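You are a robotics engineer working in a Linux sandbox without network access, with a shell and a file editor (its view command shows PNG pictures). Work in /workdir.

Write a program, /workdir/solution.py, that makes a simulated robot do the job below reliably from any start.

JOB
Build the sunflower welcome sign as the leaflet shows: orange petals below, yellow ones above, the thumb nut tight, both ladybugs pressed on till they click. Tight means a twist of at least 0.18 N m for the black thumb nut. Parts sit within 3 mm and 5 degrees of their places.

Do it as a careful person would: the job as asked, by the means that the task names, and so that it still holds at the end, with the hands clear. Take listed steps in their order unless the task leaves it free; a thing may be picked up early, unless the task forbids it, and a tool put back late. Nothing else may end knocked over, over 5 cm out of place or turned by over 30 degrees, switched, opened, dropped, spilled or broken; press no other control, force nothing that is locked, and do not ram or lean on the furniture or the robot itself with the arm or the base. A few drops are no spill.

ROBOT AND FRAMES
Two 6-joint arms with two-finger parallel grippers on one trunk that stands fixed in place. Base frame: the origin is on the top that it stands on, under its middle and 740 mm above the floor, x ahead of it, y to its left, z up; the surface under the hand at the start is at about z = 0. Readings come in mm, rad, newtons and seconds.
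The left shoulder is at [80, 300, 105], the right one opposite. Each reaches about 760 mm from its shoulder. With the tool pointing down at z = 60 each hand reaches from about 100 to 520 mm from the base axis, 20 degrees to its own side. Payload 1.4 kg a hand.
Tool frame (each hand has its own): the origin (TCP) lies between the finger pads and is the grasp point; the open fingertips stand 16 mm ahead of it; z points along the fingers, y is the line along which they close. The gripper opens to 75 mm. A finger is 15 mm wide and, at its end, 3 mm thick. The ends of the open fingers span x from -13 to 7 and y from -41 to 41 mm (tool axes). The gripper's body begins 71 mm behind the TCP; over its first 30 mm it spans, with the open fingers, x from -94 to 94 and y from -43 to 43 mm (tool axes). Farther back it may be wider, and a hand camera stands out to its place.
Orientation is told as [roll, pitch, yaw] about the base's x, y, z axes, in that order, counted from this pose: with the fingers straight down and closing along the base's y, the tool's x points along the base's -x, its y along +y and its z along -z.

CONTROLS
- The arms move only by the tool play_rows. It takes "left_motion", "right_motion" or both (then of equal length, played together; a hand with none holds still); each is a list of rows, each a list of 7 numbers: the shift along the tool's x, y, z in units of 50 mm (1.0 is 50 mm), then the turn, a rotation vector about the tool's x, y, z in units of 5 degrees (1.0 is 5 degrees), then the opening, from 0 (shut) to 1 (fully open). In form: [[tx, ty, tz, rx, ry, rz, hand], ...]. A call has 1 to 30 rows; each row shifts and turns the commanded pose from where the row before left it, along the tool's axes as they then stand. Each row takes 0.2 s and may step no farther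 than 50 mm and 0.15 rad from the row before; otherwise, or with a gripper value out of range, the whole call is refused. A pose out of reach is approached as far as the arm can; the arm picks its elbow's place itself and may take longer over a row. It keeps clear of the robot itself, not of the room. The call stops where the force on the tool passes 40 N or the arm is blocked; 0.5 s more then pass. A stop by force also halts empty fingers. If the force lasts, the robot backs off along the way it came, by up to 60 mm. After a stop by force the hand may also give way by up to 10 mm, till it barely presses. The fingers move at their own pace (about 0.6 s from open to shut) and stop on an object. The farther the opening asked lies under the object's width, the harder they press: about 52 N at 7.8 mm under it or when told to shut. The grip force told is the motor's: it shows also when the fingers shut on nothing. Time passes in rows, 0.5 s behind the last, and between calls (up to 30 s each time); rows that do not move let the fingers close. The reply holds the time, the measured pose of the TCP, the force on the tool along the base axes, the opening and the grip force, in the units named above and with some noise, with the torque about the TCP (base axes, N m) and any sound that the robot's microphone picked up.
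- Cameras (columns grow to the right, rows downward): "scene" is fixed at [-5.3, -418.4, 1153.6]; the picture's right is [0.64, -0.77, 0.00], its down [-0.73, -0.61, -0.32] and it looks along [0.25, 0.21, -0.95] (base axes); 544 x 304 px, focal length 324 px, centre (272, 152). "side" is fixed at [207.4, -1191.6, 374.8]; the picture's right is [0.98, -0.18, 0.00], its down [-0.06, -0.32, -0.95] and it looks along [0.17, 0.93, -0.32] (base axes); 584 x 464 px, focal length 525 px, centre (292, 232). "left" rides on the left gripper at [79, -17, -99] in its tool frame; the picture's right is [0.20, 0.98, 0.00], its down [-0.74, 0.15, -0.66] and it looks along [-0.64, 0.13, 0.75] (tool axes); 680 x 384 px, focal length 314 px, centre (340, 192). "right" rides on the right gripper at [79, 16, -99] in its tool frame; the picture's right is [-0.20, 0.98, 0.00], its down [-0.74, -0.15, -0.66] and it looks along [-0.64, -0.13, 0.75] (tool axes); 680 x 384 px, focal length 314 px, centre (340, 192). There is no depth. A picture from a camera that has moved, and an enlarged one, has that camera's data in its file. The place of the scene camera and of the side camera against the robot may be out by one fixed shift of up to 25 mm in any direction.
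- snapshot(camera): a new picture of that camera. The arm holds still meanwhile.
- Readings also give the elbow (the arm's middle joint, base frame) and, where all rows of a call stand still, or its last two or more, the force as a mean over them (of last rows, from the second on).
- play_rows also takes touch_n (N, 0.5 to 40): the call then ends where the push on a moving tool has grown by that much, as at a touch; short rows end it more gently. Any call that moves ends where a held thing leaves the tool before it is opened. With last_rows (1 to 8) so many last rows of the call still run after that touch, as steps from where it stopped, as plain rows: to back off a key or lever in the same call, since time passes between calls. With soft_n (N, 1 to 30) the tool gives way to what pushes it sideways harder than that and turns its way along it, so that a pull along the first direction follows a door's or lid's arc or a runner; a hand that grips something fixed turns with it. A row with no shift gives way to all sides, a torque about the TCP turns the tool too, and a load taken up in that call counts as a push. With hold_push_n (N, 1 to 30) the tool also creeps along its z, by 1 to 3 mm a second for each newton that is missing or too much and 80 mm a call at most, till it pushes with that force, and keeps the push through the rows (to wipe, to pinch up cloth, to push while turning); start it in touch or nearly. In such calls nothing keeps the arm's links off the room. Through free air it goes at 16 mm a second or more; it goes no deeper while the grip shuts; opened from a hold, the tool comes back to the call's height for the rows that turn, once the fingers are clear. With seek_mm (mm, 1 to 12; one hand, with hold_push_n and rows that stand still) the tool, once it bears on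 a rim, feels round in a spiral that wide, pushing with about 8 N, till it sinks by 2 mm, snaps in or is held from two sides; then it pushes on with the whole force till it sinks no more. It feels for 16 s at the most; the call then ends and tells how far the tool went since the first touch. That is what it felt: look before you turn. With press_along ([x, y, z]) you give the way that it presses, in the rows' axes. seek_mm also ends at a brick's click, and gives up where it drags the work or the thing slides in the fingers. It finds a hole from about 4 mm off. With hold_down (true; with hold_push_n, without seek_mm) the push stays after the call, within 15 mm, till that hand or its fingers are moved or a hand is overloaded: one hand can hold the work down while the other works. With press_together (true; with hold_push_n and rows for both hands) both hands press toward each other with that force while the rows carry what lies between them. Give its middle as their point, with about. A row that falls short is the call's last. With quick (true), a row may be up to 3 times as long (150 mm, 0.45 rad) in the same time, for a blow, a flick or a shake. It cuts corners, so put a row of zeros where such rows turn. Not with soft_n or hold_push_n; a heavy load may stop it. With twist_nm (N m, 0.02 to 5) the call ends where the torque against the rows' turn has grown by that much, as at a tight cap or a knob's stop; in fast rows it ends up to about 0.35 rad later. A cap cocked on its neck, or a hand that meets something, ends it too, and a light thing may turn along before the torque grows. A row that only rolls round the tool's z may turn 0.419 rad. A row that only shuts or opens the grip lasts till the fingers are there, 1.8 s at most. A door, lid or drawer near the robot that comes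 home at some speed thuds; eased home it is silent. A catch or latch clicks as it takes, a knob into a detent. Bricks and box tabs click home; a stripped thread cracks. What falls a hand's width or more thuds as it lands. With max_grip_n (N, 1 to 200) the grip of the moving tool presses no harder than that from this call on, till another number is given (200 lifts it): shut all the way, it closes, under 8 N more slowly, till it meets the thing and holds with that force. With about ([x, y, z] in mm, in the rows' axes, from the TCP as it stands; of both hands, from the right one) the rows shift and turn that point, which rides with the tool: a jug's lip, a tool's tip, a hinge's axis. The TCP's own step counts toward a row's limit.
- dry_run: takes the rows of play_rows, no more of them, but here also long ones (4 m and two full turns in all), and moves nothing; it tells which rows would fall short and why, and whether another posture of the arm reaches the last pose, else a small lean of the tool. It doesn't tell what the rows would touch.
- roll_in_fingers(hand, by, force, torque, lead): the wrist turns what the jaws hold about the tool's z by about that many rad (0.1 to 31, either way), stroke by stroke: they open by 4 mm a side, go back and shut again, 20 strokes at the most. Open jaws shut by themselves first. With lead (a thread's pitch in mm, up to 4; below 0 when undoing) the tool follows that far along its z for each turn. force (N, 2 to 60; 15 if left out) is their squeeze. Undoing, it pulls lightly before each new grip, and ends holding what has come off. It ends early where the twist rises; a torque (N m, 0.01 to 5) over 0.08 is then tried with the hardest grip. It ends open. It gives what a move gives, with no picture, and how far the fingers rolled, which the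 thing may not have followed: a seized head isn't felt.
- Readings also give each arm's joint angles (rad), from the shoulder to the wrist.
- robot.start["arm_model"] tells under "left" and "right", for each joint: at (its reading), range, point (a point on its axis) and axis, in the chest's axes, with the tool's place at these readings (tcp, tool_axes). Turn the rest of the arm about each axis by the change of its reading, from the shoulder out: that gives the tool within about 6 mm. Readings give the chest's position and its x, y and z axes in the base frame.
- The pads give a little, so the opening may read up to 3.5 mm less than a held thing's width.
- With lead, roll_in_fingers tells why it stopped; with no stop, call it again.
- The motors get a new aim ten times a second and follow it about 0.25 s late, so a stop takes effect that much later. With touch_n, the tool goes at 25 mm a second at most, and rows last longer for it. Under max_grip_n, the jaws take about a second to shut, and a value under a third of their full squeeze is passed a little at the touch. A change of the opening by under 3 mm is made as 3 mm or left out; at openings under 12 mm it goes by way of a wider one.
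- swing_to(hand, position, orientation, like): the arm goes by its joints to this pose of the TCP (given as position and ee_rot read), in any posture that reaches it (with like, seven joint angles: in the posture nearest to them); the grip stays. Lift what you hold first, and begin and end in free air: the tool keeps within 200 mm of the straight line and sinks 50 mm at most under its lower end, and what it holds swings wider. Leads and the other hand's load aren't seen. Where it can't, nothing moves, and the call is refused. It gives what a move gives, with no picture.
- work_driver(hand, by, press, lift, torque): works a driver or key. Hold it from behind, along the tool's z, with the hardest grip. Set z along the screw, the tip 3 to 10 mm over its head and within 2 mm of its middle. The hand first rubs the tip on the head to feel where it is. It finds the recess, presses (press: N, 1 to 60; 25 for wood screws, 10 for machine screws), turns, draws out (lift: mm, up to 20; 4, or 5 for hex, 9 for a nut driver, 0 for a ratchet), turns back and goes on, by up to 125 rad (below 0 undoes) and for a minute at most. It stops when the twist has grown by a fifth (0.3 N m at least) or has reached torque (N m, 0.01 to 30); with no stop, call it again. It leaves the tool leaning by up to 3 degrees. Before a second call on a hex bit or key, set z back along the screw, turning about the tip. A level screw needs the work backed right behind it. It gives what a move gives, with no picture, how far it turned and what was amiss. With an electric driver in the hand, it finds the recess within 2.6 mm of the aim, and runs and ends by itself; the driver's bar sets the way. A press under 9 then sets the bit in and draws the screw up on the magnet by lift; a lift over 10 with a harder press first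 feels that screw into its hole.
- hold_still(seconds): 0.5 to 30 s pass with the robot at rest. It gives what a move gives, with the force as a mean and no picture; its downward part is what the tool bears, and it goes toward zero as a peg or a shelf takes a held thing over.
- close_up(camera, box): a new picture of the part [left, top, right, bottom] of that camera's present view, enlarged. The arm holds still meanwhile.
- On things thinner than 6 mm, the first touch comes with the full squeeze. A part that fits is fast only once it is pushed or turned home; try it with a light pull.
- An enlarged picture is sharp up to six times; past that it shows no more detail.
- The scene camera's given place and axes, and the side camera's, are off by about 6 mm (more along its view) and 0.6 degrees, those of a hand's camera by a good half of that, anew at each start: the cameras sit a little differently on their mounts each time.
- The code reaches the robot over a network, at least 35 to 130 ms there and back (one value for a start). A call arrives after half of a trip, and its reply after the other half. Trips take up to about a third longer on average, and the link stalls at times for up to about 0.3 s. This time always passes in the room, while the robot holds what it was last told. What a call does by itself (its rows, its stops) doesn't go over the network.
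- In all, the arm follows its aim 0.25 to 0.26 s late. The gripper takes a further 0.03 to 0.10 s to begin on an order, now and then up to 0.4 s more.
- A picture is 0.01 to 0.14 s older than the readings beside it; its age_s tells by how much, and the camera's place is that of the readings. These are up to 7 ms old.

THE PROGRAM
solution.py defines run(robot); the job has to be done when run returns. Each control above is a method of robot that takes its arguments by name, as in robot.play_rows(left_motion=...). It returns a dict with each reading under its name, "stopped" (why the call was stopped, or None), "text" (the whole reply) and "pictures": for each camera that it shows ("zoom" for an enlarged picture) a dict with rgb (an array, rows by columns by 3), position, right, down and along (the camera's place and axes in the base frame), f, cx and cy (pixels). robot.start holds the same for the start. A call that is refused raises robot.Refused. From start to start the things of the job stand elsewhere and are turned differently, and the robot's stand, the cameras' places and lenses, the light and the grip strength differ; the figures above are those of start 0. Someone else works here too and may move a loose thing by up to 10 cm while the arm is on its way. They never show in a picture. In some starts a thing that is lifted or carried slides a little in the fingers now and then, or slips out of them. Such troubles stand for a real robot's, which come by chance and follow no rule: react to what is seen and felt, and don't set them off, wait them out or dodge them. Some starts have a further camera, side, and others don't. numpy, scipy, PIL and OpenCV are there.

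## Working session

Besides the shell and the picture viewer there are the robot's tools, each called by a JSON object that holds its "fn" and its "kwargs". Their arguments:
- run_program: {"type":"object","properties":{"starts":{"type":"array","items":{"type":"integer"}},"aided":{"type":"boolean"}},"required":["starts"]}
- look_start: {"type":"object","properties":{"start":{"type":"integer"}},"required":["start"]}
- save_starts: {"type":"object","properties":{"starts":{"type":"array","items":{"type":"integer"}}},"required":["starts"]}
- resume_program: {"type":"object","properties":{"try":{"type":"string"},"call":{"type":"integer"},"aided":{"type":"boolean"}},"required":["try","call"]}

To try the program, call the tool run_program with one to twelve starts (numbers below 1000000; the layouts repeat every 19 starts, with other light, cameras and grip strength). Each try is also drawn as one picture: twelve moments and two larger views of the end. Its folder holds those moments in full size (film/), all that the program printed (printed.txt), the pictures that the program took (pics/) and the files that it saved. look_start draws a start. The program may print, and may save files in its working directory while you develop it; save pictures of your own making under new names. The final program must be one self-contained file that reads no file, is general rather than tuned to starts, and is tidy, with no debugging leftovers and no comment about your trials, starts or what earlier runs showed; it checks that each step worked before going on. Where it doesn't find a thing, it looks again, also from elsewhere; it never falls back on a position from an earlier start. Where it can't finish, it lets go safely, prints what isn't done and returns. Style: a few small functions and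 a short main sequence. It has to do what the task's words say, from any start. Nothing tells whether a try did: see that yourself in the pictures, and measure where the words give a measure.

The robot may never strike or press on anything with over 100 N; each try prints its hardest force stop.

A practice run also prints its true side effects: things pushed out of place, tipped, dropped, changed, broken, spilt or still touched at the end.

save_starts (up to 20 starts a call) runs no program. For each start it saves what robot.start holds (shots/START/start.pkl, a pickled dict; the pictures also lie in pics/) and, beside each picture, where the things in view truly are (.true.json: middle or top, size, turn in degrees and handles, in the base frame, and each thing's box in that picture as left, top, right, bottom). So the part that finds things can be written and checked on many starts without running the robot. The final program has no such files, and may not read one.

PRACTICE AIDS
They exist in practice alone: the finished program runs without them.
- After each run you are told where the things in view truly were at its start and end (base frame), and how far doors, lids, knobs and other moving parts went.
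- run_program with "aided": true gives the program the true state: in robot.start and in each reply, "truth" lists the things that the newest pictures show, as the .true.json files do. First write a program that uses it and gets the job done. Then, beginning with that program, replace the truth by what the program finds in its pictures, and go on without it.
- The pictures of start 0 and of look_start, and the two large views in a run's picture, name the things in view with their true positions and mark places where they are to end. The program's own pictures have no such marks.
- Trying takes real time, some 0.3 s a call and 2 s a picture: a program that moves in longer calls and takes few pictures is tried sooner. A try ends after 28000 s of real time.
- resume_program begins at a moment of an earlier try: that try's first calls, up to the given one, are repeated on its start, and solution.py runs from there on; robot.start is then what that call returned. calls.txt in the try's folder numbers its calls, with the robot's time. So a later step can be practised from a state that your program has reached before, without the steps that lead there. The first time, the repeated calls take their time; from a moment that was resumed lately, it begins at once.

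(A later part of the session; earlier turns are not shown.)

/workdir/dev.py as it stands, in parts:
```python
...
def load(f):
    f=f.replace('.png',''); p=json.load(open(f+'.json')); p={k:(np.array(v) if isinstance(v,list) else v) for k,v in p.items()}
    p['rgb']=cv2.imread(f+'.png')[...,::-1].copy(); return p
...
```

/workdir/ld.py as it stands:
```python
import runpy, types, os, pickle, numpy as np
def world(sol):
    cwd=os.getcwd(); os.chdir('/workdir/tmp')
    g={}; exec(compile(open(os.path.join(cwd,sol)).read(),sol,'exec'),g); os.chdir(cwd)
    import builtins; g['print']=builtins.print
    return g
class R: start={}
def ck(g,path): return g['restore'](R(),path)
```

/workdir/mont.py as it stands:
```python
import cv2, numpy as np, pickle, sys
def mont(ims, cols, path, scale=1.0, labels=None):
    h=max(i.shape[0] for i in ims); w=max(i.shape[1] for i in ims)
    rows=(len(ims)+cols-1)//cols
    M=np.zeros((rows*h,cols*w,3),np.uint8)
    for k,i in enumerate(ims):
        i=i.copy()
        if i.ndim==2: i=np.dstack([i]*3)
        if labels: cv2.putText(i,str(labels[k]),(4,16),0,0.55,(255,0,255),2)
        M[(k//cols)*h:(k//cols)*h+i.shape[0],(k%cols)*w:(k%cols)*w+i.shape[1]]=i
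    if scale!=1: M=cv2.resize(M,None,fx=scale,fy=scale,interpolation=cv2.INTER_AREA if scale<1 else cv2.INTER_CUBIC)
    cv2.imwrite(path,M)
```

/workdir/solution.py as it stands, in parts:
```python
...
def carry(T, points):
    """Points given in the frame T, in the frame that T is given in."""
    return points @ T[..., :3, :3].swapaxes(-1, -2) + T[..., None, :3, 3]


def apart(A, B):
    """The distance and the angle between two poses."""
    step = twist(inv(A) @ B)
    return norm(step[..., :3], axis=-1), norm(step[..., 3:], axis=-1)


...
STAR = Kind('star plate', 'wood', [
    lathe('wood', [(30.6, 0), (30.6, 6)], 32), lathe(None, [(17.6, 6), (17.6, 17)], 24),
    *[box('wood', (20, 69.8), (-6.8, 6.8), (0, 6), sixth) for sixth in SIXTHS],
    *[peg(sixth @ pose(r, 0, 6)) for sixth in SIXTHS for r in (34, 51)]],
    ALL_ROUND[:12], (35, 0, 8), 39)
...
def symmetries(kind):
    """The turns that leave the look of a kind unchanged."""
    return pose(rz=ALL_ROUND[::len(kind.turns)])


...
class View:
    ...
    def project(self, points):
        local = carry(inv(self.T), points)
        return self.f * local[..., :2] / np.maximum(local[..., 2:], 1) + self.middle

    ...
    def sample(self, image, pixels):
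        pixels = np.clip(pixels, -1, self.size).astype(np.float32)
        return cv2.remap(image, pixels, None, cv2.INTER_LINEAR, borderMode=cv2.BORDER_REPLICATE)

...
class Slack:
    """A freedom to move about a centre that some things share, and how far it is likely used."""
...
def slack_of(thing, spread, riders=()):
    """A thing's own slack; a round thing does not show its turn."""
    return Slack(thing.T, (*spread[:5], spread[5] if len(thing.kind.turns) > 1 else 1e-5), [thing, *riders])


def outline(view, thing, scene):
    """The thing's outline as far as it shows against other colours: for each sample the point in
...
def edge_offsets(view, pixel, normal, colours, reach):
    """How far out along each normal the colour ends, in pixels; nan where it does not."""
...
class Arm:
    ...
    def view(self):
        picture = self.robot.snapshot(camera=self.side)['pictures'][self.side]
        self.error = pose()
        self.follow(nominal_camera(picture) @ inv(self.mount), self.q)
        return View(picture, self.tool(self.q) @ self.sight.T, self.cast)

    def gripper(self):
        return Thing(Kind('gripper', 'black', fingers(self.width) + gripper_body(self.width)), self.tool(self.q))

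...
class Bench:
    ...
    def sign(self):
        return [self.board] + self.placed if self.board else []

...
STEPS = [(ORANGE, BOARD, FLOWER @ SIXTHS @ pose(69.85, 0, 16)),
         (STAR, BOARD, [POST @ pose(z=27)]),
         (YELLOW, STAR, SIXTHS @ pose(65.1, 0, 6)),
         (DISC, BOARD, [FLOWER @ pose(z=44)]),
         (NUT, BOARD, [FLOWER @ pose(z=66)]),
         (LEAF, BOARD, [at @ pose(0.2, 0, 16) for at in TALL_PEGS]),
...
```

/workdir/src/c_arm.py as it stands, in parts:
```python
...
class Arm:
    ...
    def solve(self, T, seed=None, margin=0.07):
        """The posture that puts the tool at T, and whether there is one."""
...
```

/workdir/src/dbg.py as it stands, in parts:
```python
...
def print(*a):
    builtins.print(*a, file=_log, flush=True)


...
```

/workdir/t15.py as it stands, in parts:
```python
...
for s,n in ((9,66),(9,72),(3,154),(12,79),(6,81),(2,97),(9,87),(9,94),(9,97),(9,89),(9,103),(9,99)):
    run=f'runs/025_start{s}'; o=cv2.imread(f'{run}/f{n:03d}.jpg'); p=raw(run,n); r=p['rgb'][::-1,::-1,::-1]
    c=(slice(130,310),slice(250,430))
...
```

View /workdir/tmp/m.png

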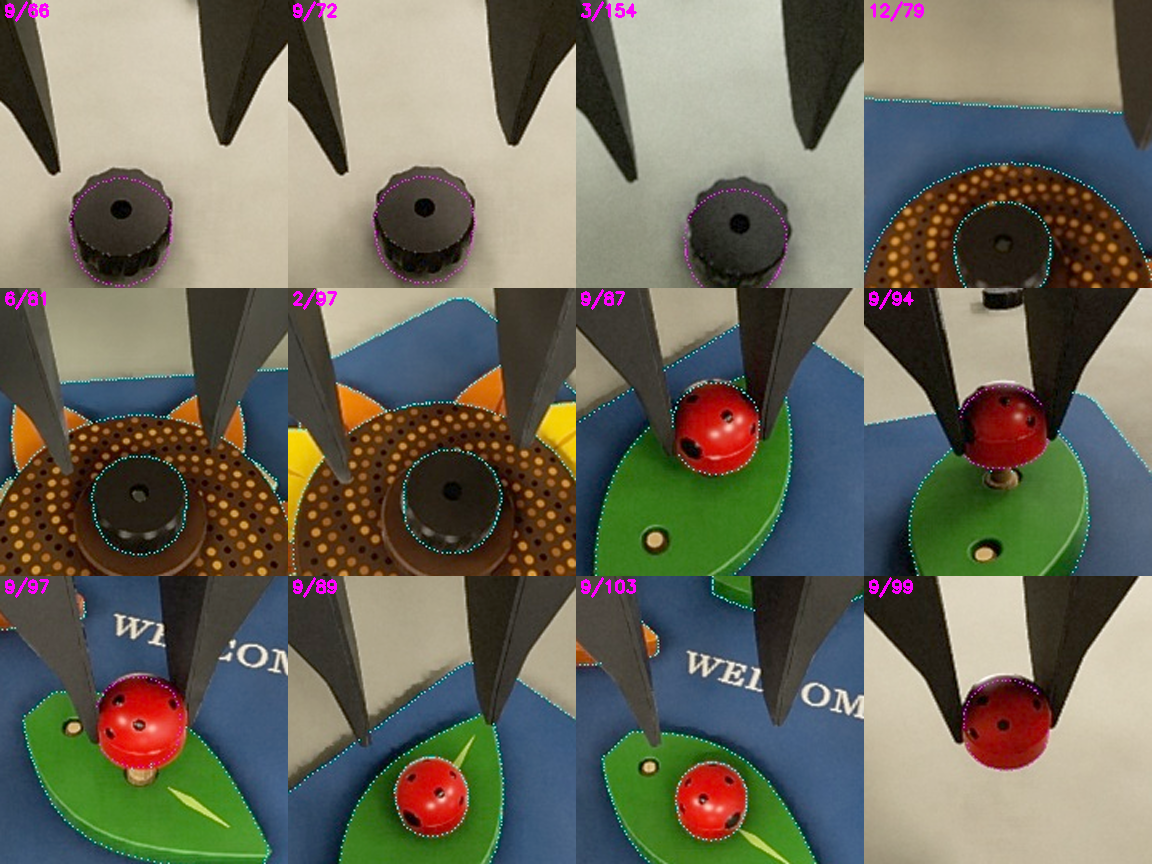

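```bash
cd /workdir; f(){ awk -v a="$2" -v n=$3 '$0~a{p=n} p>0{print;p--}' runs/025_start$1/log.txt | grep -v checkpoint | cut -c1-170; echo; }; f 3 "drag" 9; f 6 "578.8" 7; f 7 "891.8" 9; f 7 "964.5" 4; f 2 "1226.2" 3; f 2 "399.8" 4; f 3 "659.0" 42;  f 2 "1330.8" 22; f 7 " 284.5" 14
```

```text
orange petal left cost 6.9 [624.6 255.  105.2] drag [512.  190.  105.2] tilt 0.4 450.1
   fit46 [-1.3  1.8 -2.6 -0.1 -0.3 -0.3] bo0.93/74 or0.89/351
    PRESS 4 {} 480.3 [1.5, -1.2, 4.0] None chest axes: [[1.0, 0.0, 0.0001], [0.0, 1.0, 0.0], [-0.0001, 0.0, 1.0]]
    PRESS 4 {} 485.2 [4.3, -0.3, 1.0] None chest axes: [[1.0, 0.0, 0.0], [0.0, 1.0, 0.0], [0.0, 0.0, 1.0]]
   fit47 [-0.2  0.4 -0.3 -0.  -0.  -0. ] bo0.84/46 or0.44/255 or0.00/337
   fit48 [ 2.5 -3.  -0.5  0.2  0.1 -0.1] bo0.97/550 or0.59/148 or0.76/146 or0.82/121 or0.56/147
   fit49 [-0.1 -0.   0.   0.  -0.   0. ] se0.94/266 st0.02/398 st0.85/302 or0.90/90 or0.47/126 ye0.86/116 ye0.67/128 ye0.75/118 ye0.72/136 le0.98/175 la0.79/59 th0.00/43 

orange petal left cost 30.7 [ 121.1   14.6 -122.7] drag [ 285.3   58.6 -122.7] tilt 0.0 578.8
   fit48 [ 0.1 -0.4  1.9  0.2  0.2 -0. ] bo0.93/943 or0.90/150 or0.91/291 or0.90/42 or0.96/215 or0.58/17 or0.89/352
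    PRESS 4 {} 612.7 [-0.6, 0.6, 4.6] None chest axes: [[1.0, 0.0, 0.0], [0.0, 1.0, 0.0], [0.0, 0.0, 1.0]]
    PRESS 4 {} 618.5 [-4.3, 0.4, 3.7] None chest axes: [[1.0, 0.0, 0.0], [0.0, 1.0, 0.0], [0.0, 0.0, 1.0]]
   fit49 [ 0.3  1.4 -1.7 -0.3 -0.  -0.2] bo0.88/408 or0.83/70 or0.96/45 or0.88/166 ye0.92/282 la0.89/88 or0.00/330
   fit50 [ 1.3 -0.5 -0.3  0.   0.2  0.1] bo0.99/837 or0.85/235 or0.90/235 or0.77/223 or0.81/232 or0.80/212

yellow petal left cost 3.1 [432.  385.2  92.2] seat [ 264.1 -160.3  178.4] tilt 0.15 891.8
   fit86 [ 0.2  0.  -0.7 -0.   0.  -0. ] ye0.63/387
SETBACK the yellow petal is not where it was
yellow petal left cost 3.0 [418.4 381.1  88.3] seat [ 264.1 -160.2  178.4] tilt 0.15 903.4
   fit87 [ 0.1 -0.1 -0.8  0.  -0.   0. ] ye0.58/389 ye0.64/237
SETBACK the yellow petal is not where it was
yellow petal left cost 3.2 [ 510.3  183.5 -120.9] seat [ 264.  -160.1  178.4] tilt 0.15 909.3

yellow petal left cost 4.0 [501.3 346.4  65.9] ferry [126.6 -24.8 -95. ] tilt 0.2 964.5
   fit92 [-0.3  0.2 -1.7 -0.2 -0.1  0. ] ye0.91/320 ye0.63/343
SETBACK the fingers did not get the yellow petal squarely

leaf right cost 1.4 [ 120.  -724.6 -106.8] seat [ 270.2 -430.9 -108.2] tilt 0.2 1226.2
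   fit98 [ 0.1  0.   0.3  0.   0.  -0. ] le0.58/338 la0.52/155
SETBACK the leaf is not where it was

orange petal right cost 7.5 [ 523.    37.4 -102. ] ferry [149.2 -80.4 -42.2] tilt 0.68 399.8
   fit43 [ 2.7  0.4  3.  -0.1  0.5  0. ] or0.96/268 ye0.88/329 ye0.98/119
SETBACK the fingers did not get the orange petal squarely

yellow petal right cost 1.2 [ 85.8 114.2 155.8] seat [ 299.2 -124.7 -120.4] tilt 0.0 659.0
   fit76 [-0.  -0.2  1.3  0.1 -0.1  0. ] bo0.81/168 or0.73/38 ye0.94/411
   fit77 [-0.3  0.5 -0.7  0.1 -0.1 -0.2] bo0.93/949 or1.00/198 or0.93/310 or0.98/237 or0.84/127 st0.83/376 ye0.76/415 ye1.00/137
    miss [ 1.47  0.67  2.49  0.53  0.77 -0.06] grip [   3.8   -0.2   18.5 -179.8    0.    -1.4] [19. -6. 20. -4.  3.  4.] 0.76
   fit78 [-0.2  0.1 -0.3  0.1 -0.1 -0. ] bo0.95/844 or1.00/148 or0.94/326 or0.98/252 or0.91/119 st0.87/375 ye0.74/415
    miss [ 0.57  1.5  -0.92  0.09  0.04 -0.03] grip [   3.8   -0.2   18.5 -179.6    0.1   -1.5] [18. -4. 20. -5.  3.  3.] 0.74
   fit79 [-0.3  0.1 -0.3  0.1 -0.1 -0. ] bo0.94/860 or1.00/160 or0.94/329 or0.98/254 or0.91/122 st0.88/379 ye0.75/415
    miss [-0.28  1.43  0.68  0.13  0.18  0.01] grip [   3.8   -0.2   18.5 -179.6    0.1   -1.5] [18. -5. 20. -5.  4.  2.] 0.75
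   fit80 [-0.2 -0.1 -0.2  0.1 -0.1  0. ] bo0.92/824 or0.98/148 or0.95/320 or0.98/251 or0.91/120 st0.85/371 ye0.73/416
    miss [ 1.04  0.35 -1.16 -0.26  0.02 -0.14] grip [   3.8   -0.2   18.5 -179.7    0.1   -1.7] [18. -5. 20. -5.  4.  2.] 0.73
    down 3.0 [ 0.7 -0.1  8.   0.1  0.3 -0.2] [0.1, -0.1, 1.3]
    CIRCLE
    down 3.0 [0.5 0.5 7.7 0.9 0.6 0.2] [-1.1, 0.5, 2.2]
   fit81 [-0.2  0.2 -0.1  0.1 -0.1 -0. ] bo0.92/937 or1.00/192 or0.94/297 or0.98/237 or0.89/119 st0.88/372 ye0.78/415 ye1.00/128
    miss [ 2.44 -0.16  0.16 -0.01 -0.21 -0.31] grip [   3.8   -0.2   18.6 -179.5    0.1   -1.6] [17. -8. 20. -4.  5.  3.] 0.78
   fit82 [-0.  -0.1 -0.1  0.1 -0.   0. ] bo0.92/817 or1.00/143 or0.94/318 or0.98/250 or0.89/122 st0.84/368 ye0.77/416
    miss [ 1.21  0.41 -1.14 -0.34  0.05 -0.14] grip [   3.7   -0.2   18.6 -179.6    0.1   -1.9] [16. -7. 20. -5.  4.  1.] 0.77
   fit83 [-0.2 -0.  -0.2  0.1 -0.   0. ] bo0.92/812 or0.98/140 or0.94/314 or0.97/254 or0.90/118 st0.87/365 ye0.73/416
    miss [ 1.27 -0.17 -1.08 -0.33 -0.35  0.11] grip [   3.8   -0.2   18.5 -179.7    0.2   -1.9] [18. -6. 20. -4.  4.  2.] 0.73
   fit84 [-0.   0.1 -0.   0.   0.  -0. ] bo0.93/836 or1.00/144 or0.94/318 or1.00/245 or0.91/120 st0.90/369 ye0.77/416
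    miss [ 1.32  0.82 -0.81 -0.08 -0.1  -0.11] grip [   3.8   -0.2   18.6 -179.6    0.1   -1.8] [16. -6. 20. -5.  3.  1.] 0.77
    down 3.0 [ 0.2  0.   7.6  0.1  0.2 -0.1] [0.3, 0.7, 2.4]
    CIRCLE
    down 3.0 [0.2 0.6 7.3 0.5 0.5 0.3] [-1.5, 0.0, 2.5]
   fit85 [ 0.1 -0.  -0.2  0.   0.   0. ] bo0.94/930 or0.98/193 or0.95/296 or1.00/243 or0.89/121 st0.86/378 ye0.68/416
    miss [ 1.17 -0.97 -0.44 -0.15 -0.03 -0.19] grip [   3.7   -0.2   18.7 -179.6    0.2   -2.1] [18. -7. 20. -5.  3.  3.] 0.68
   fit86 [ 0.2 -0.4 -0.  -0.   0.   0.1] bo0.91/819 or0.97/136 or0.94/310 or0.98/243 or0.88/116 st0.90/357 ye0.75/416
    miss [ 2.35  0.11 -0.92 -0.21 -0.21 -0.11] grip [   3.7   -0.3   18.7 -179.5    0.1   -2.4] [19. -7. 20. -3.  3.  2.] 0.75
   fit87 [-0.1 -0.   0.  -0.  -0.   0. ] bo0.93/803 or0.97/137 or0.94/312 or0.98/249 or0.88/114 st0.87/361 ye0.73/416
    miss [ 1.72 -0.37 -1.5  -0.24 -0.04  0.12] grip [   3.6   -0.2   18.6 -179.6    0.3   -2.7] [19. -7. 20. -4.  5.  2.] 0.73
   fit88 [ 0.1 -0.   0.1 -0.  -0.   0. ] bo0.93/813 or0.97/137 or0.94/312 or0.97/248 or0.85/114 st0.88/367 ye0.75/416
    miss [ 1.74 -0.21 -1.15 -0.27 -0.37 -0.13] grip [   3.6   -0.2   18.6 -179.6    0.1   -2.5] [20. -7. 20. -4.  4.  2.] 0.75
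    down 3.0 [ 0.6  0.   7.7  0.4  0.4 -0.1] [-0.2, -1.6, 1.6]
    CIRCLE
    down 3.0 [0.6 1.1 7.2 0.7 0.7 0.1] [-1.7, 0.2, 1.3]
SETBACK the yellow petal does not go down
   fit89 [ 0.1  0.3  0.8 -0.2  0.1 -0. ] bo0.89/276 or1.00/151 ye0.97/417
yellow petal right cost 0.8 [151.9 -82.6 -20.4] seat [ 299.7 -125.3 -119.8] tilt 0.0 814.7
   fit90 [ 0.3  0.5 -0.7 -0.3  0.   0. ] bo0.83/267 or1.00/137 ye0.84/400
   fit91 [-0.1  0.6 -0.2  0.   0.  -0.1] bo0.95/898 or0.98/200 or0.96/300 or0.98/259 or0.92/134 st0.83/401 ye0.68/447
    miss [-0.5   1.15 -2.63  0.1   1.41  0.05] grip [  7.7  -0.   18.5 179.8   1.6   1.8] [19. -4. 19. -1.  3.  8.] 0.68

leaf right cost 0.7 [ 110.9 -521.3   45.1] seat [ 269.6 -430.3 -108.4] tilt 0.0 1330.8
   fit103 [ 0.1 -0.1  1.1 -0.   0.  -0. ] le0.73/394
   fit104 [-0.5  0.1 -0.6  0.2 -0.3  0. ] bo0.99/769 or1.00/22 or1.00/55 st1.00/32 ye0.83/21 ye0.70/136 se0.20/69 le0.89/461
    miss [-2.68 -1.68  1.75  0.26  1.82  1.11] grip [   4.7    0.    17.5 -179.9    1.7   -2.6] [ 1.  2.  6.  0. -1. -2.] 0.89
   fit105 [-0.1 -0.1 -0.   0.3 -0.2  0. ] bo0.99/767 or0.88/17 or0.97/68 ye0.98/113 le0.94/459
    miss [ 0.24  1.14 -0.01  0.55  0.34  0.15] grip [   4.8   -0.    17.4 -179.6    2.    -3. ] [ 3.  3.  6. -1. -0.  1.] 0.94
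    down 13.100000000000001 [ 0.6  1.3 14.9  0.5  0.   0.1] [-1.1, 1.1, 0.6]
    down 2.6000000000000014 [ 0.8  0.4 10.4  0.4 -0.4 -0.1] [0.9, 0.6, 5.8]
    CIRCLE
    down 2.6000000000000014 [ 1.6  0.8 10.5  0.3 -0.5  0.3] [0.7, 1.5, 6.8]
   fit106 [-0.4 -0.  -0.1  0.2 -0.2 -0. ] bo0.99/769 or1.00/17 or0.98/76 or1.00/6 st1.00/23 ye0.92/138 le0.90/452
    miss [-0.13  1.27  0.24 -0.16 -0.01  0.01] grip [   4.8    0.    17.3 -179.6    1.6   -2.4] [ 3.  6.  3. -0. -2.  0.] 0.9
   fit107 [ 0.2 -0.  -0.2  0.1 -0.2  0. ] bo0.99/777 or0.89/20 or0.97/68 ye0.98/112 le0.92/457
    miss [0.86 0.72 0.88 0.14 0.42 0.17] grip [   4.8   -0.    17.4 -179.5    1.9   -2.8] [ 4.  5.  3.  1. -3.  1.] 0.92
    down 13.100000000000001 [-0.6  0.8 13.6  0.1  0.   0.1] [1.4, 0.5, -0.3]
    down 2.6000000000000014 [-0.2  0.8 10.4  0.6 -0.3 -0.2] [0.6, 0.3, 5.1]
    CIRCLE
    down 2.6000000000000014 [ 0.   1.5 10.7  0.6 -0.3  0.3] [-1.3, 1.1, 5.4]
   fit108 [-0.1 -0.  -0.3  0.1 -0.2 -0. ] bo0.99/761 or1.00/12 or0.98/83 or1.00/6 st1.00/33 ye0.95/142 le0.87/452
    miss [-0.78  2.82  1.9   0.78 -0.22  0.07] grip [   4.8    0.    17.3 -179.5    1.7   -2.3] [ 7.  0.  3. -3. -3.  2.] 0.87
   fit109 [-0.6 -0.1  0.   0.1 -0.2 -0.1] bo0.99/780 or0.79/22 or0.97/64 ye0.98/107 le0.92/458
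    miss [ 0.8  -0.44 -1.04 -0.04  0.44  0.31] grip [   4.9   -0.    17.3 -179.2    1.9   -2.8] [ 4.  2.  4. -2. -4.  0.] 0.92

orange petal left cost 2.0 [ 263.5  306.8 -126.8] seat [ 269.1 -124.5  148. ] tilt 0.2 284.5
   fit38 [-1.3 -1.5 -1.9  0.4 -0.1  0. ] or0.91/410 ye0.49/169 ye0.74/361 ye0.65/114
   fit39 [-0.5  1.2  1.5 -0.4  0.1 -0.2] bo0.96/1042 or1.00/363 or0.98/247 or0.94/132 or0.98/337
    miss [-0.99  1.37 -2.88 -0.93  0.55  0.1 ] grip [  6.5   0.1  18.  178.7   0.4 -16.6] [ 1.  3. -9. 10. -1.  2.] 0.98
   fit40 [ 0.  -0.1  0.2 -0.2  0.   0. ] bo0.96/1085 or0.99/357 or0.99/219 or0.95/127 or0.99/373
    miss [-0.3   1.71 -2.67 -0.01  5.98  0.05] grip [  5.7   0.   18.5 179.3   0.1  -7.2] [ 3.  4. -4.  4. -2.  2.] 0.99
SETBACK the way is out of reach
   fit41 [-0.6 -0.1 -1.2  0.1 -0.2  0. ] or0.96/462 ye0.98/170 ye0.71/295 ye0.75/81
orange petal left cost 1.7 [ 287.   301.  -164.5] seat [ 269.5 -125.4  147.7] tilt 0.2 350.6
   fit42 [-0.6 -0.1 -0.8  0.1 -0.2 -0. ] or0.98/392 ye0.99/201 ye0.91/158 ye0.75/300
   fit43 [ 0.2  0.2  0.3 -0.2  0.1  0. ] bo0.96/1050 or1.00/360 or0.99/253 or0.91/131 or0.98/332
    miss [-1.76  1.5  -2.69 -0.55  0.39 -0.07] grip [  6.8   0.1  17.9 178.5   0.1 -17.7] [ 2. -8. 13. -5. -1.  2.] 0.98
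   fit44 [-0.   0.4  0.7 -0.2  0.1 -0. ] bo0.97/1088 or0.97/378 or0.99/225 or0.94/120 or0.98/379
```

```bash
cd /workdir; cat > show.py <<'E'
import sys,cv2,numpy as np; from mont import mont
ims=[];L=[]
run=sys.argv[1]; cols=int(sys.argv[2]); sc=float(sys.argv[3])
for a in sys.argv[4:]:
    s,n=a.split('/'); ims.append(cv2.imread(f'runs/{run}_start{s}/f{int(n):03d}.jpg')); L.append(a)
mont(ims,cols,'tmp/m.png',sc,L)
E
python show.py 025 2 1 3/46 3/47 6/48 6/49 7/86 7/92 2/98 3/80
```

```text
(no output)
```

View /workdir/tmp/m.png

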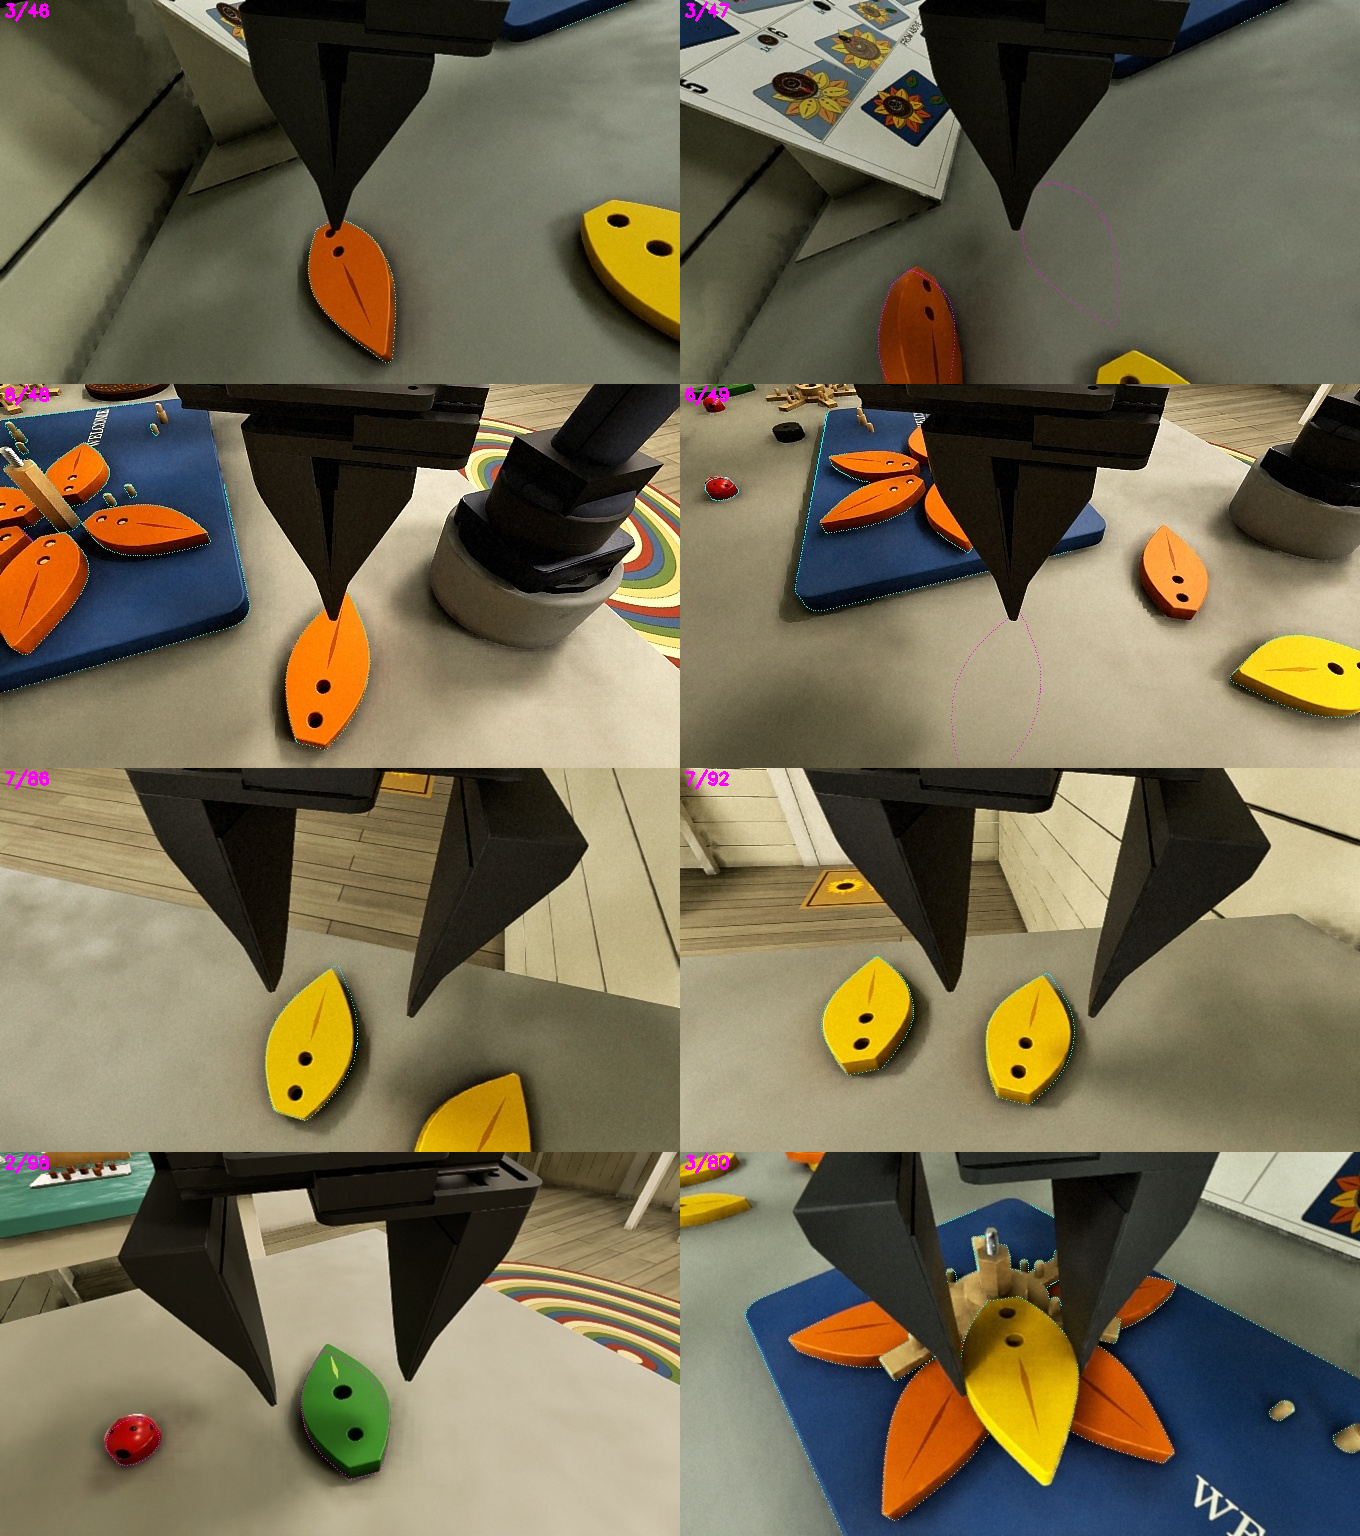

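```bash
cd /workdir; python - <<'E'
import json
seen=set()
for t in json.load(open('shots/0/pics/000_scene.true.json'))['things']:
    if t['name'] not in seen: seen.add(t['name']); print(t)
E
sed -n 20,26p runs/025_start9/calls.txt | cut -c1-300; ls runs/025_start9/pics | head -8; ls runs/025_start9/pics | wc -l; cat runs/025_start9/pics/$(ls runs/025_start9/pics | grep right.json | sed -n 9p); cat fitparts2.py | head -60
```

```text
{'name': 'blue sign board', 'centre': [312.0, -262.0, 39.0], 'size': [360.0, 235.0, 78.0], 'yaw': 2.0, 'tilt': 0, 'foot_top_z': [0.0, 78.0], 'box': [240, 106, 348, 216]}
{'name': 'orange petal', 'centre': [258.0, 19.0, 6.0], 'size': [92.0, 45.0, 11.0], 'yaw': 0.0, 'tilt': 0, 'foot_top_z': [0.0, 11.0], 'box': [218, 114, 236, 134]}
{'name': 'star plate', 'centre': [469.0, -490.0, 8.0], 'size': [128.0, 140.0, 17.0], 'yaw': -100.0, 'tilt': 0, 'foot_top_z': [0.0, 17.0], 'box': [352, 147, 390, 185]}
{'name': 'yellow petal', 'centre': [329.0, 340.0, 6.0], 'size': [82.0, 45.0, 11.0], 'yaw': 11.0, 'tilt': 0, 'foot_top_z': [0.0, 11.0], 'box': [173, 56, 187, 73]}
{'name': 'brown seed disc', 'centre': [290.0, -636.0, 11.0], 'size': [112.0, 112.0, 22.0], 'yaw': -89.0, 'tilt': 0, 'foot_top_z': [0.0, 22.0], 'box': [360, 214, 394, 248]}
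{'name': 'green wooden leaf', 'centre': [37.0, -456.0, 6.0], 'size': [88.0, 47.0, 11.0], 'yaw': -6.0, 'tilt': 0, 'foot_top_z': [0.0, 11.0], 'box': [278, 245, 298, 266]}
20 21.2 s play_rows
21 21.3 s snapshot
22 21.7 s dry_run
23 23.5 s play_rows
24 23.5 s snapshot
25 24.2 s dry_run
26 27.5 s play_rows
000_left.json
000_left.png
000_right.json
000_right.png
000_scene.json
000_scene.png
000_side.json
000_side.png
280
{"position": [205.7, -232.8, 145.6], "right": [-0.3404, 0.9402, 0.0002], "down": [0.7126, 0.2578, 0.6525], "along": [0.6135, 0.2223, -0.7578], "f": 314.0, "cx": 340.0, "cy": 192.0, "age_s": 0.082}from fitparts import *
import fitboard
def petal2(x):
    def o(d,z):
        w=np.maximum(np.array([x[f'w{i}'] for i in range(len(ST))])-d,0.1); X=(ST-.5)*(x['L']-2*d); q=np.r_[np.c_[X,-w],np.c_[X,w][::-1]]; return np.c_[q,q[:,0]*0+z]
    return [np.r_[o(x['bb'],0),o(0,x['bb']),o(0,11-x['bt']),o(x['bt'],11)]],[ring(x['r1'],11,24,(x['h1'],0))[::-1],ring(x['r2'],11,24,(x['h1']+x['sp'],0))[::-1]]
gt=lambda i,o,k:np.where((k==0)[:,None],(i[...,1]>1.3*i[...,0])&(o[...,1]<1.2*o[...,0])&(o.max(-1)>40),i.max(-1)<0.75*o.max(-1))
def star(x):
    S=[lathe([(x['R'],0),(x['R'],x['t'])],32)]
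    for k in range(6):
        Q=rv([0,0,k*np.pi/3+x['ph']])
        S.append(np.array([[a,b,z] for a in(20,x['L']) for b in(-x['w'],x['w']) for z in(0,x['t'])])@Q.T)
    for k in range(6):
        Q=rv([0,0,k*np.pi/3+x['ph']])
        for r in('r1','r2'): S.append(lathe([(x['pr'],x['t']),(x['pr'],x['p1']),(x['pr']-.8,x['p1']+1.3)],16,(x[r],0))@Q.T)
    S.append(lathe([(x['hr'],x['t']),(x['hr'],x['H'])],32))
    return S,[ring(x['hex'],x['H'],6,ph=x['ph'])[::-1],ring(x['hr'],x['H'],32)]
def stest(i,o,k):
    return np.where((k<7)[:,None],(hsv(i)[...,1]>hsv(o)[...,1]+0.12),np.where((k==20)[:,None],i.max(-1)<0.8*o.max(-1),True))
def disc(x):
    return [lathe([(x['R']-x['bb'],0),(x['R'],x['bb']),(x['R'],x['t']-x['bt']),(x['R']-x['bt'],x['t'])],48),lathe([(x['hr'],x['t']),(x['hr'],x['H']-.7),(x['hr']-.7,x['H'])],32)],[ring(x['r'],x['H'],24)[::-1]]
dtest=lambda i,o,k:np.where((k==0)[:,None],(i[...,1]<0.75*o[...,1])&(o.max(-1)>60)&~satur(o,.55),np.where((k==2)[:,None],i.max(-1)<0.7*o.max(-1),(i.max(-1)<170)&(o.max(-1)<170)))
def nut(x): return [lathe([(x['R']-x['b'],0),(x['R'],x['b']),(x['R'],x['H']-x['b']),(x['R']-x['b'],x['H'])],32)],[ring(x['r'],x['H'],24)[::-1]]
def bug(x): return [lathe([(x['R0'],0),(x['R'],x['c'])]+[(x['R']*np.cos(a),x['c']+x['d']*np.sin(a)) for a in np.linspace(0,1.45,7)[1:]],32)],[]
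def post(x):
    S,_=fitboard.model({**fitboard.x0,'cr':14,'h':15.7,'cx':-56,'r1':34,'r2':51,'pr':3.05,'p1':8.2,'p2':9.5,'pt':2.3}); S=S[1:13]
    return S+[lathe([(x['hr'],15.7),(x['hr'],x['h1']),(x['ht'],x['h2'])],6,(-56,0),np.pi/6),lathe([(x['sr'],x['h2']),(x['sr'],x['s1']),(x['st'],x['s2'])],16,(-56,0))],[]
if __name__=='__main__':
    n=sys.argv[1:]
    if 'p' in n:
        B=dict(bb=.5,bt=.5)
        run('orange',V8['orange'],(323,195),144,petal2,dict(L=92,h1=-36,sp=17,r1=3.7,r2=3.7,**B,**W(22.5)),ptest,['sp'])
        run('yellow',Z(80,82,85,91),(194,260),157,petal2,dict(L=82,h1=-31,sp=17,r1=3.7,r2=3.7,**B,**W(22.5)),ptest,['sp'])
        run('leaf',Z(64,66,69,75)+[load('runs/005_start0/pics/054_right')],(27,-463),-6,petal2,dict(L=88,h1=-28,sp=28,r1=3.7,r2=5,**B,**W(23.5)),gt,['sp'])
    if 's' in n: run('star',Z(6,9,13,16,20,23,27,d='runs/007_start0/pics/'),(428,-462),-103,star,dict(R=29,t=5,L=70,w=7,ph=np.pi/2,r1=34,r2=51,pr=3,p1=13,hr=18,H=17,hex=10),stest,['L','ph'],R=(30,20,10,6,4,3,2,2))
    if 'd' in n: run('disc',Z(16,19,21,24,26,29),(286,-643),0,disc,dict(R=56,bb=.5,bt=1.5,t=10,hr=22,H=22,r=9.5),dtest,['R'])
    if 'n' in n:
        run('nut',Z(34,36,39,41,44),(197,-527),0,nut,dict(R=16,b=1,H=14,r=3),lambda i,o,k:i.max(-1)<0.7*o.max(-1),['R'])
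        run('bug',Z(49,51,54,56,59),(302,-438),0,bug,dict(R=12,R0=12,c=7,d=10),lambda i,o,k:satur(i)&~satur(o),['R'])
    if 'o' in n: run('post',Z(5,7,10)+Z(22,29,d='runs/005_start0/pics/'),(313,-263),2.4,post,dict(hr=9.3,h1=65,ht=8.6,h2=66,sr=3,s1=77,st=2,s2=78),lambda i,o,k:np.where((k==13)[:,None],True,fitboard.warm(i)&fitboard.blue(o)),[],R=(20,12,8,5,3,2,2))
```

```bash
cd /workdir; cp solution.py tmp/sol025.py; cat > ds.py <<'E'
from ld import *
import glob, json, cv2
def pictures(run):
    """(call number, side, picture) of all hand pictures"""
    calls=[l.split() for l in open(run+'/calls.txt')]
    snaps=[int(c[0]) for c in calls if c[3]=='snapshot']
    pics=[f for f in glob.glob(run+'/pics/*.json') if f.endswith(('right.json','left.json','scene.json','side.json')) and '/000_' not in f]
    pics.sort(key=lambda f:int(os.path.basename(f).split('_')[0]))
    assert len(pics)==len(snaps),(len(pics),len(snaps))
    for c,f in zip(snaps,pics):
        if f.endswith(('right.json','left.json')): yield c,int(f.endswith('left.json')),f
def load(f):
    p=json.load(open(f)); p['rgb']=cv2.imread(f[:-4]+'png')[...,::-1].copy(); return p
def cks(run): return sorted(int(s.split('ck')[-1][:-4]) for s in glob.glob(run+'/ck*.pkl'))
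class Fake:
    def __init__(s,p,side): s.p,s.side=p,side
    def snapshot(s,camera): return {'pictures':{camera:s.p}}
def lasts(g,run):
    """bench at each checkpoint, with the arm and the picture taken right before it"""
    P={c:(a,f) for c,a,f in pictures(run)}
    for c in cks(run):
        if c in P:
            b=ck(g,f'{run}/ck{c}.pkl'); arm=b.arms[P[c][0]]
            if arm.held: continue
            arm.robot=Fake(load(P[c][1]),arm.side)
            yield c,b,arm
E
cat > t16.py <<'E'
from ds import *
g=world('tmp/sol025.py'); globals().update({k:v for k,v in g.items() if not k.startswith('__')})
fit=g['_fit']; out=[]
for s in (9,7,3,2,12,6):
  for c,b,arm in lasts(g,f'runs/025_start{s}'):
    err=arm.error; view=arm.view(); view.T=err@view.T; arm.error=err; gr=arm.gripper()
    if not b.placed: continue
    sl=[Slack(gr.T,(3,3,3,.02,.02,.02),[view,gr]),Slack(gr.T,[1e-3]*6,[])]
    fit(view,[b.board],[gr]+b.placed,sl,(4,2,2))
    if b.board.edges<500 or b.board.support<.85: continue
    for t in b.placed:
        by,offs=next((by,o) for k,by,o in STEPS if k is t.kind)
        car=next((x for x in b.sign() if x.kind is by)); 
        T=min([car.T@o@sy for o in offs for sy in symmetries(t.kind)],key=lambda T:apart(T,t.T)[0]+30*apart(T,t.T)[1])
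        if t.kind is STAR or True: t.T=T
    fit(view,b.placed,[gr,b.board],[slack_of(t,(.5,.5,.001,1e-5,1e-5,.02)) for t in b.placed]+[Slack(gr.T,[1e-3]*6,[])],(4,2,2))
    for t in [b.board]+b.placed:
        pt,px,n,l,col=outline(view,t,b.sign()+[gr])
        if not len(pt): continue
        off=edge_offsets(view,px,n,col,3)
        P=carry(t.T,pt); J=np.stack([((view.project(P+0.01*t.T[:3,k])-view.project(P))*n).sum(1)/0.01 for k in range(3)],1)
        out.append(dict(s=s,side=arm.side,c=c,kind=t.kind.name,pt=pt,off=off,J=J,l=l,col=col,last=t is b.placed[-1],px=px,n=n,
          out=view.sample(view.rgb,(px+3*n)[None])[0],ins=view.sample(view.rgb,(px-3*n)[None])[0]))
pickle.dump(out,open('tmp/res.pkl','wb')); print(len(out))
E
OMP_NUM_THREADS=1 python t16.py; cat > t17.py <<'E'
import pickle,numpy as np
D=pickle.load(open('tmp/res.pkl','rb'))
for kind in ('board','orange petal','yellow petal','leaf','star plate','seed disc'):
    print(kind)
    for key in sorted({(d['s'],d['side']) for d in D}):
        d=[d for d in D if d['kind']==kind and (d['s'],d['side'])==key]
        if not d: continue
        off=np.concatenate([x['off'] for x in d]); out=np.concatenate([x['out'] for x in d]); col=np.concatenate([x['col'] for x in d])
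        ok=np.abs(off)<2.5; blue=out[:,2]>out[:,0]*1.15
        f=lambda m:f'{np.median(off[m]):5.2f}±{np.std(off[m]):.2f}({m.sum()})' if m.sum()>20 else '-'
        print('   ',key,'on blue',f(ok&blue),' other',f(ok&~blue&(col!='wood' if kind=='board' else True)))
E
python t17.py
```

```text
460
board
    (2, 'right') on blue -0.01±0.54(1029)  other -0.00±0.28(3050)
    (3, 'left') on blue  0.11±0.55(517)  other  0.00±0.23(1300)
    (3, 'right') on blue  0.02±0.67(594)  other -0.00±0.31(1744)
    (6, 'left') on blue  0.12±0.47(456)  other -0.01±0.22(1079)
    (6, 'right') on blue  0.07±0.60(821)  other -0.01±0.26(2404)
    (7, 'left') on blue  0.00±0.68(308)  other -0.01±0.31(1018)
    (7, 'right') on blue -0.02±0.53(835)  other -0.01±0.25(2890)
    (9, 'right') on blue -0.01±0.55(687)  other -0.00±0.29(2753)
    (12, 'right') on blue  0.12±0.46(309)  other -0.00±0.27(1400)
orange petal
    (2, 'right') on blue -0.00±0.33(2509)  other -0.02±0.65(553)
    (3, 'left') on blue -0.03±0.27(781)  other -0.12±0.81(91)
    (3, 'right') on blue -0.03±0.28(905)  other -0.12±0.81(142)
    (6, 'left') on blue -0.05±0.36(1280)  other -0.11±0.68(152)
    (6, 'right') on blue  0.02±0.31(1481)  other -0.01±0.66(348)
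    (7, 'left') on blue -0.00±0.25(646)  other -0.00±0.51(135)
    (7, 'right') on blue -0.04±0.30(2344)  other -0.03±0.56(474)
    (9, 'right') on blue -0.04±0.34(1923)  other -0.07±0.62(396)
    (12, 'right') on blue  0.01±0.21(247)  other -0.02±0.46(140)
yellow petal
    (2, 'right') on blue -0.13±0.46(399)  other -0.23±0.54(806)
    (3, 'left') on blue -0.23±0.73(303)  other -0.16±0.63(434)
    (3, 'right') on blue -0.12±0.67(269)  other -0.23±0.66(300)
    (7, 'left') on blue -0.10±0.86(143)  other -0.16±0.67(332)
    (7, 'right') on blue -0.06±0.49(68)  other -0.31±1.11(224)
    (9, 'right') on blue -0.21±0.17(114)  other -0.22±0.33(112)
leaf
    (2, 'right') on blue -0.01±0.37(128)  other -
    (6, 'right') on blue  0.10±0.44(691)  other -
    (7, 'right') on blue  0.04±0.49(659)  other -
    (9, 'right') on blue  0.04±0.50(663)  other -
    (12, 'right') on blue  0.12±0.49(748)  other  0.67±0.74(21)
star plate
    (2, 'right') on blue -0.02±0.45(204)  other -0.06±0.67(740)
    (3, 'left') on blue -0.09±0.47(155)  other -0.05±0.69(194)
    (3, 'right') on blue  0.02±0.31(217)  other -0.06±0.72(295)
    (6, 'right') on blue -0.08±0.38(281)  other -0.19±0.63(361)
    (7, 'left') on blue -0.10±0.40(21)  other -0.08±0.91(153)
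    (7, 'right') on blue  0.03±0.36(118)  other -0.03±0.65(443)
    (9, 'right') on blue  0.08±0.46(136)  other -0.03±0.71(477)
seed disc
    (2, 'right') on blue -  other  0.37±0.71(311)
    (3, 'right') on blue -  other  0.43±0.81(119)
    (6, 'right') on blue -0.11±0.64(106)  other  0.28±0.61(306)
    (7, 'right') on blue  0.25±0.71(36)  other  0.13±0.68(275)
    (9, 'right') on blue -  other  0.42±0.87(290)
    (12, 'right') on blue -0.08±1.28(78)  other -
```

```bash
cd /workdir; cat > t18.py <<'E'
import pickle,numpy as np
from scipy.sparse import lil_matrix
np.set_printoptions(precision=2,suppress=True,linewidth=200)
D=pickle.load(open('tmp/res.pkl','rb'))
ST=np.array([0,.06,.12,.2,.3,.4,.5,.6,.7,.8,.9,1])-.5
for kind,L in (('orange petal',91.5),('yellow petal',82.3),('leaf',87.8)):
    d=[x for x in D if x['kind']==kind and x['l'].sum()>120]
    rows=[];y=[]
    for k,x in enumerate(d):
        ok=np.abs(x['off'])<1.5; p=x['pt'][ok]; J=x['J'][ok]
        B=np.stack([np.interp(p[:,0]/L,ST,np.eye(12)[i]) for i in range(12)],1)
        top=p[:,2]>9; bot=p[:,2]<2
        N=np.zeros((len(p),3*len(d))); N[:,3*k:3*k+3]=np.c_[J[:,0],J[:,1],(J[:,1]*p[:,0]-J[:,0]*p[:,1])/40]
        rows.append(np.c_[J[:,0]*p[:,0]/L,B*(J[:,1]*np.sign(p[:,1]))[:,None],J[:,2]*top,J[:,2]*bot,N]); y.append(x['off'][ok])
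    A=np.vstack(rows); y=np.concatenate(y); w=np.ones(len(y))
    R=np.diag(np.r_[np.ones(15)*.3,np.ones(A.shape[1]-15)*.5])
    for it in range(8):
        s=np.linalg.solve(A.T@(A*w[:,None])+R,A.T@(w*y)); r=y-A@s; w=1/(1+(r/.3)**2)**2
    print(kind,len(d),len(y),'dL',s[0].round(2),'dw',s[1:13],'dtop,dbot',s[13:15],'mad',np.median(np.abs(y)).round(3),np.median(np.abs(r)).round(3),'dx',s[15::3].mean().round(2))
d=[x for x in D if x['kind']=='seed disc']
for name,m in (('top',lambda z:z>10),('upper',lambda z:(z>8)&(z<10)),('bot',lambda z:z<1)):
    print(name,[np.nanmedian(np.concatenate([x['off'][m(x['pt'][:,2])] for x in d if x['s']==s]+[[np.nan]])).round(2) for s in (2,3,6,7,9)],sum(m(x['pt'][:,2]).sum() for x in d))
E
python t18.py 2>&1 | grep -v -i warn
```

```text
  print(name,[np.nanmedian(np.concatenate([x['off'][m(x['pt'][:,2])] for x in d if x['s']==s]+[[np.nan]])).round(2) for s in (2,3,6,7,9)],sum(m(x['pt'][:,2]).sum() for x in d))
orange petal 136 11613 dL 0.06 dw [-0.05 -0.13 -0.07 -0.05 -0.07 -0.04  0.01 -0.04 -0.07 -0.07 -0.1  -0.09] dtop,dbot [0.06 0.1 ] mad 0.125 0.105 dx 0.1
yellow petal 36 2947 dL -0.38 dw [-0.13 -0.06 -0.02 -0.09 -0.18 -0.31 -0.28 -0.21 -0.2  -0.19 -0.14 -0.07] dtop,dbot [-0.09 -0.23] mad 0.248 0.114 dx 0.07
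leaf 25 2775 dL -0.05 dw [ 0.08  0.07  0.09  0.09  0.13  0.11  0.1   0.08 -0.03 -0.05 -0.12 -0.18] dtop,dbot [0.08 0.04] mad 0.176 0.133 dx 0.07
top [np.float64(nan), np.float64(nan), np.float64(nan), np.float64(0.25), np.float64(1.77)] 124
upper [np.float64(0.69), np.float64(0.49), np.float64(0.29), np.float64(0.18), np.float64(0.69)] 1299
bot [np.float64(-0.14), np.float64(nan), np.float64(0.18), np.float64(0.15), np.float64(0.1)] 635
```

```bash
cd /workdir; ls runs/007_start0/pics | grep png | tr '\n' ' '; python - <<'E'
import cv2,glob,numpy as np
from mont import mont
ims=[]
for n in (34,36,39,41,49,51,54,59):
    f=glob.glob(f'runs/007_start0/pics/{n:03d}_*.png')[0]; i=cv2.imread(f)[::-1,::-1]; print(f,i.shape)
    h,w=i.shape[:2]; i=(255*(i/255.)**.7).astype(np.uint8); ims.append(cv2.resize(i,None,fx=330/w,fy=330/w))
mont(ims,4,'tmp/m.png')
E
```

```text
000_left.png 000_right.png 000_scene.png 000_side.png 006_zoom.png 009_zoom.png 013_zoom.png 016_zoom.png 020_zoom.png 023_zoom.png 027_zoom.png Traceback (most recent call last):
  File "<stdin>", line 5, in <module>
IndexError: list index out of range
```

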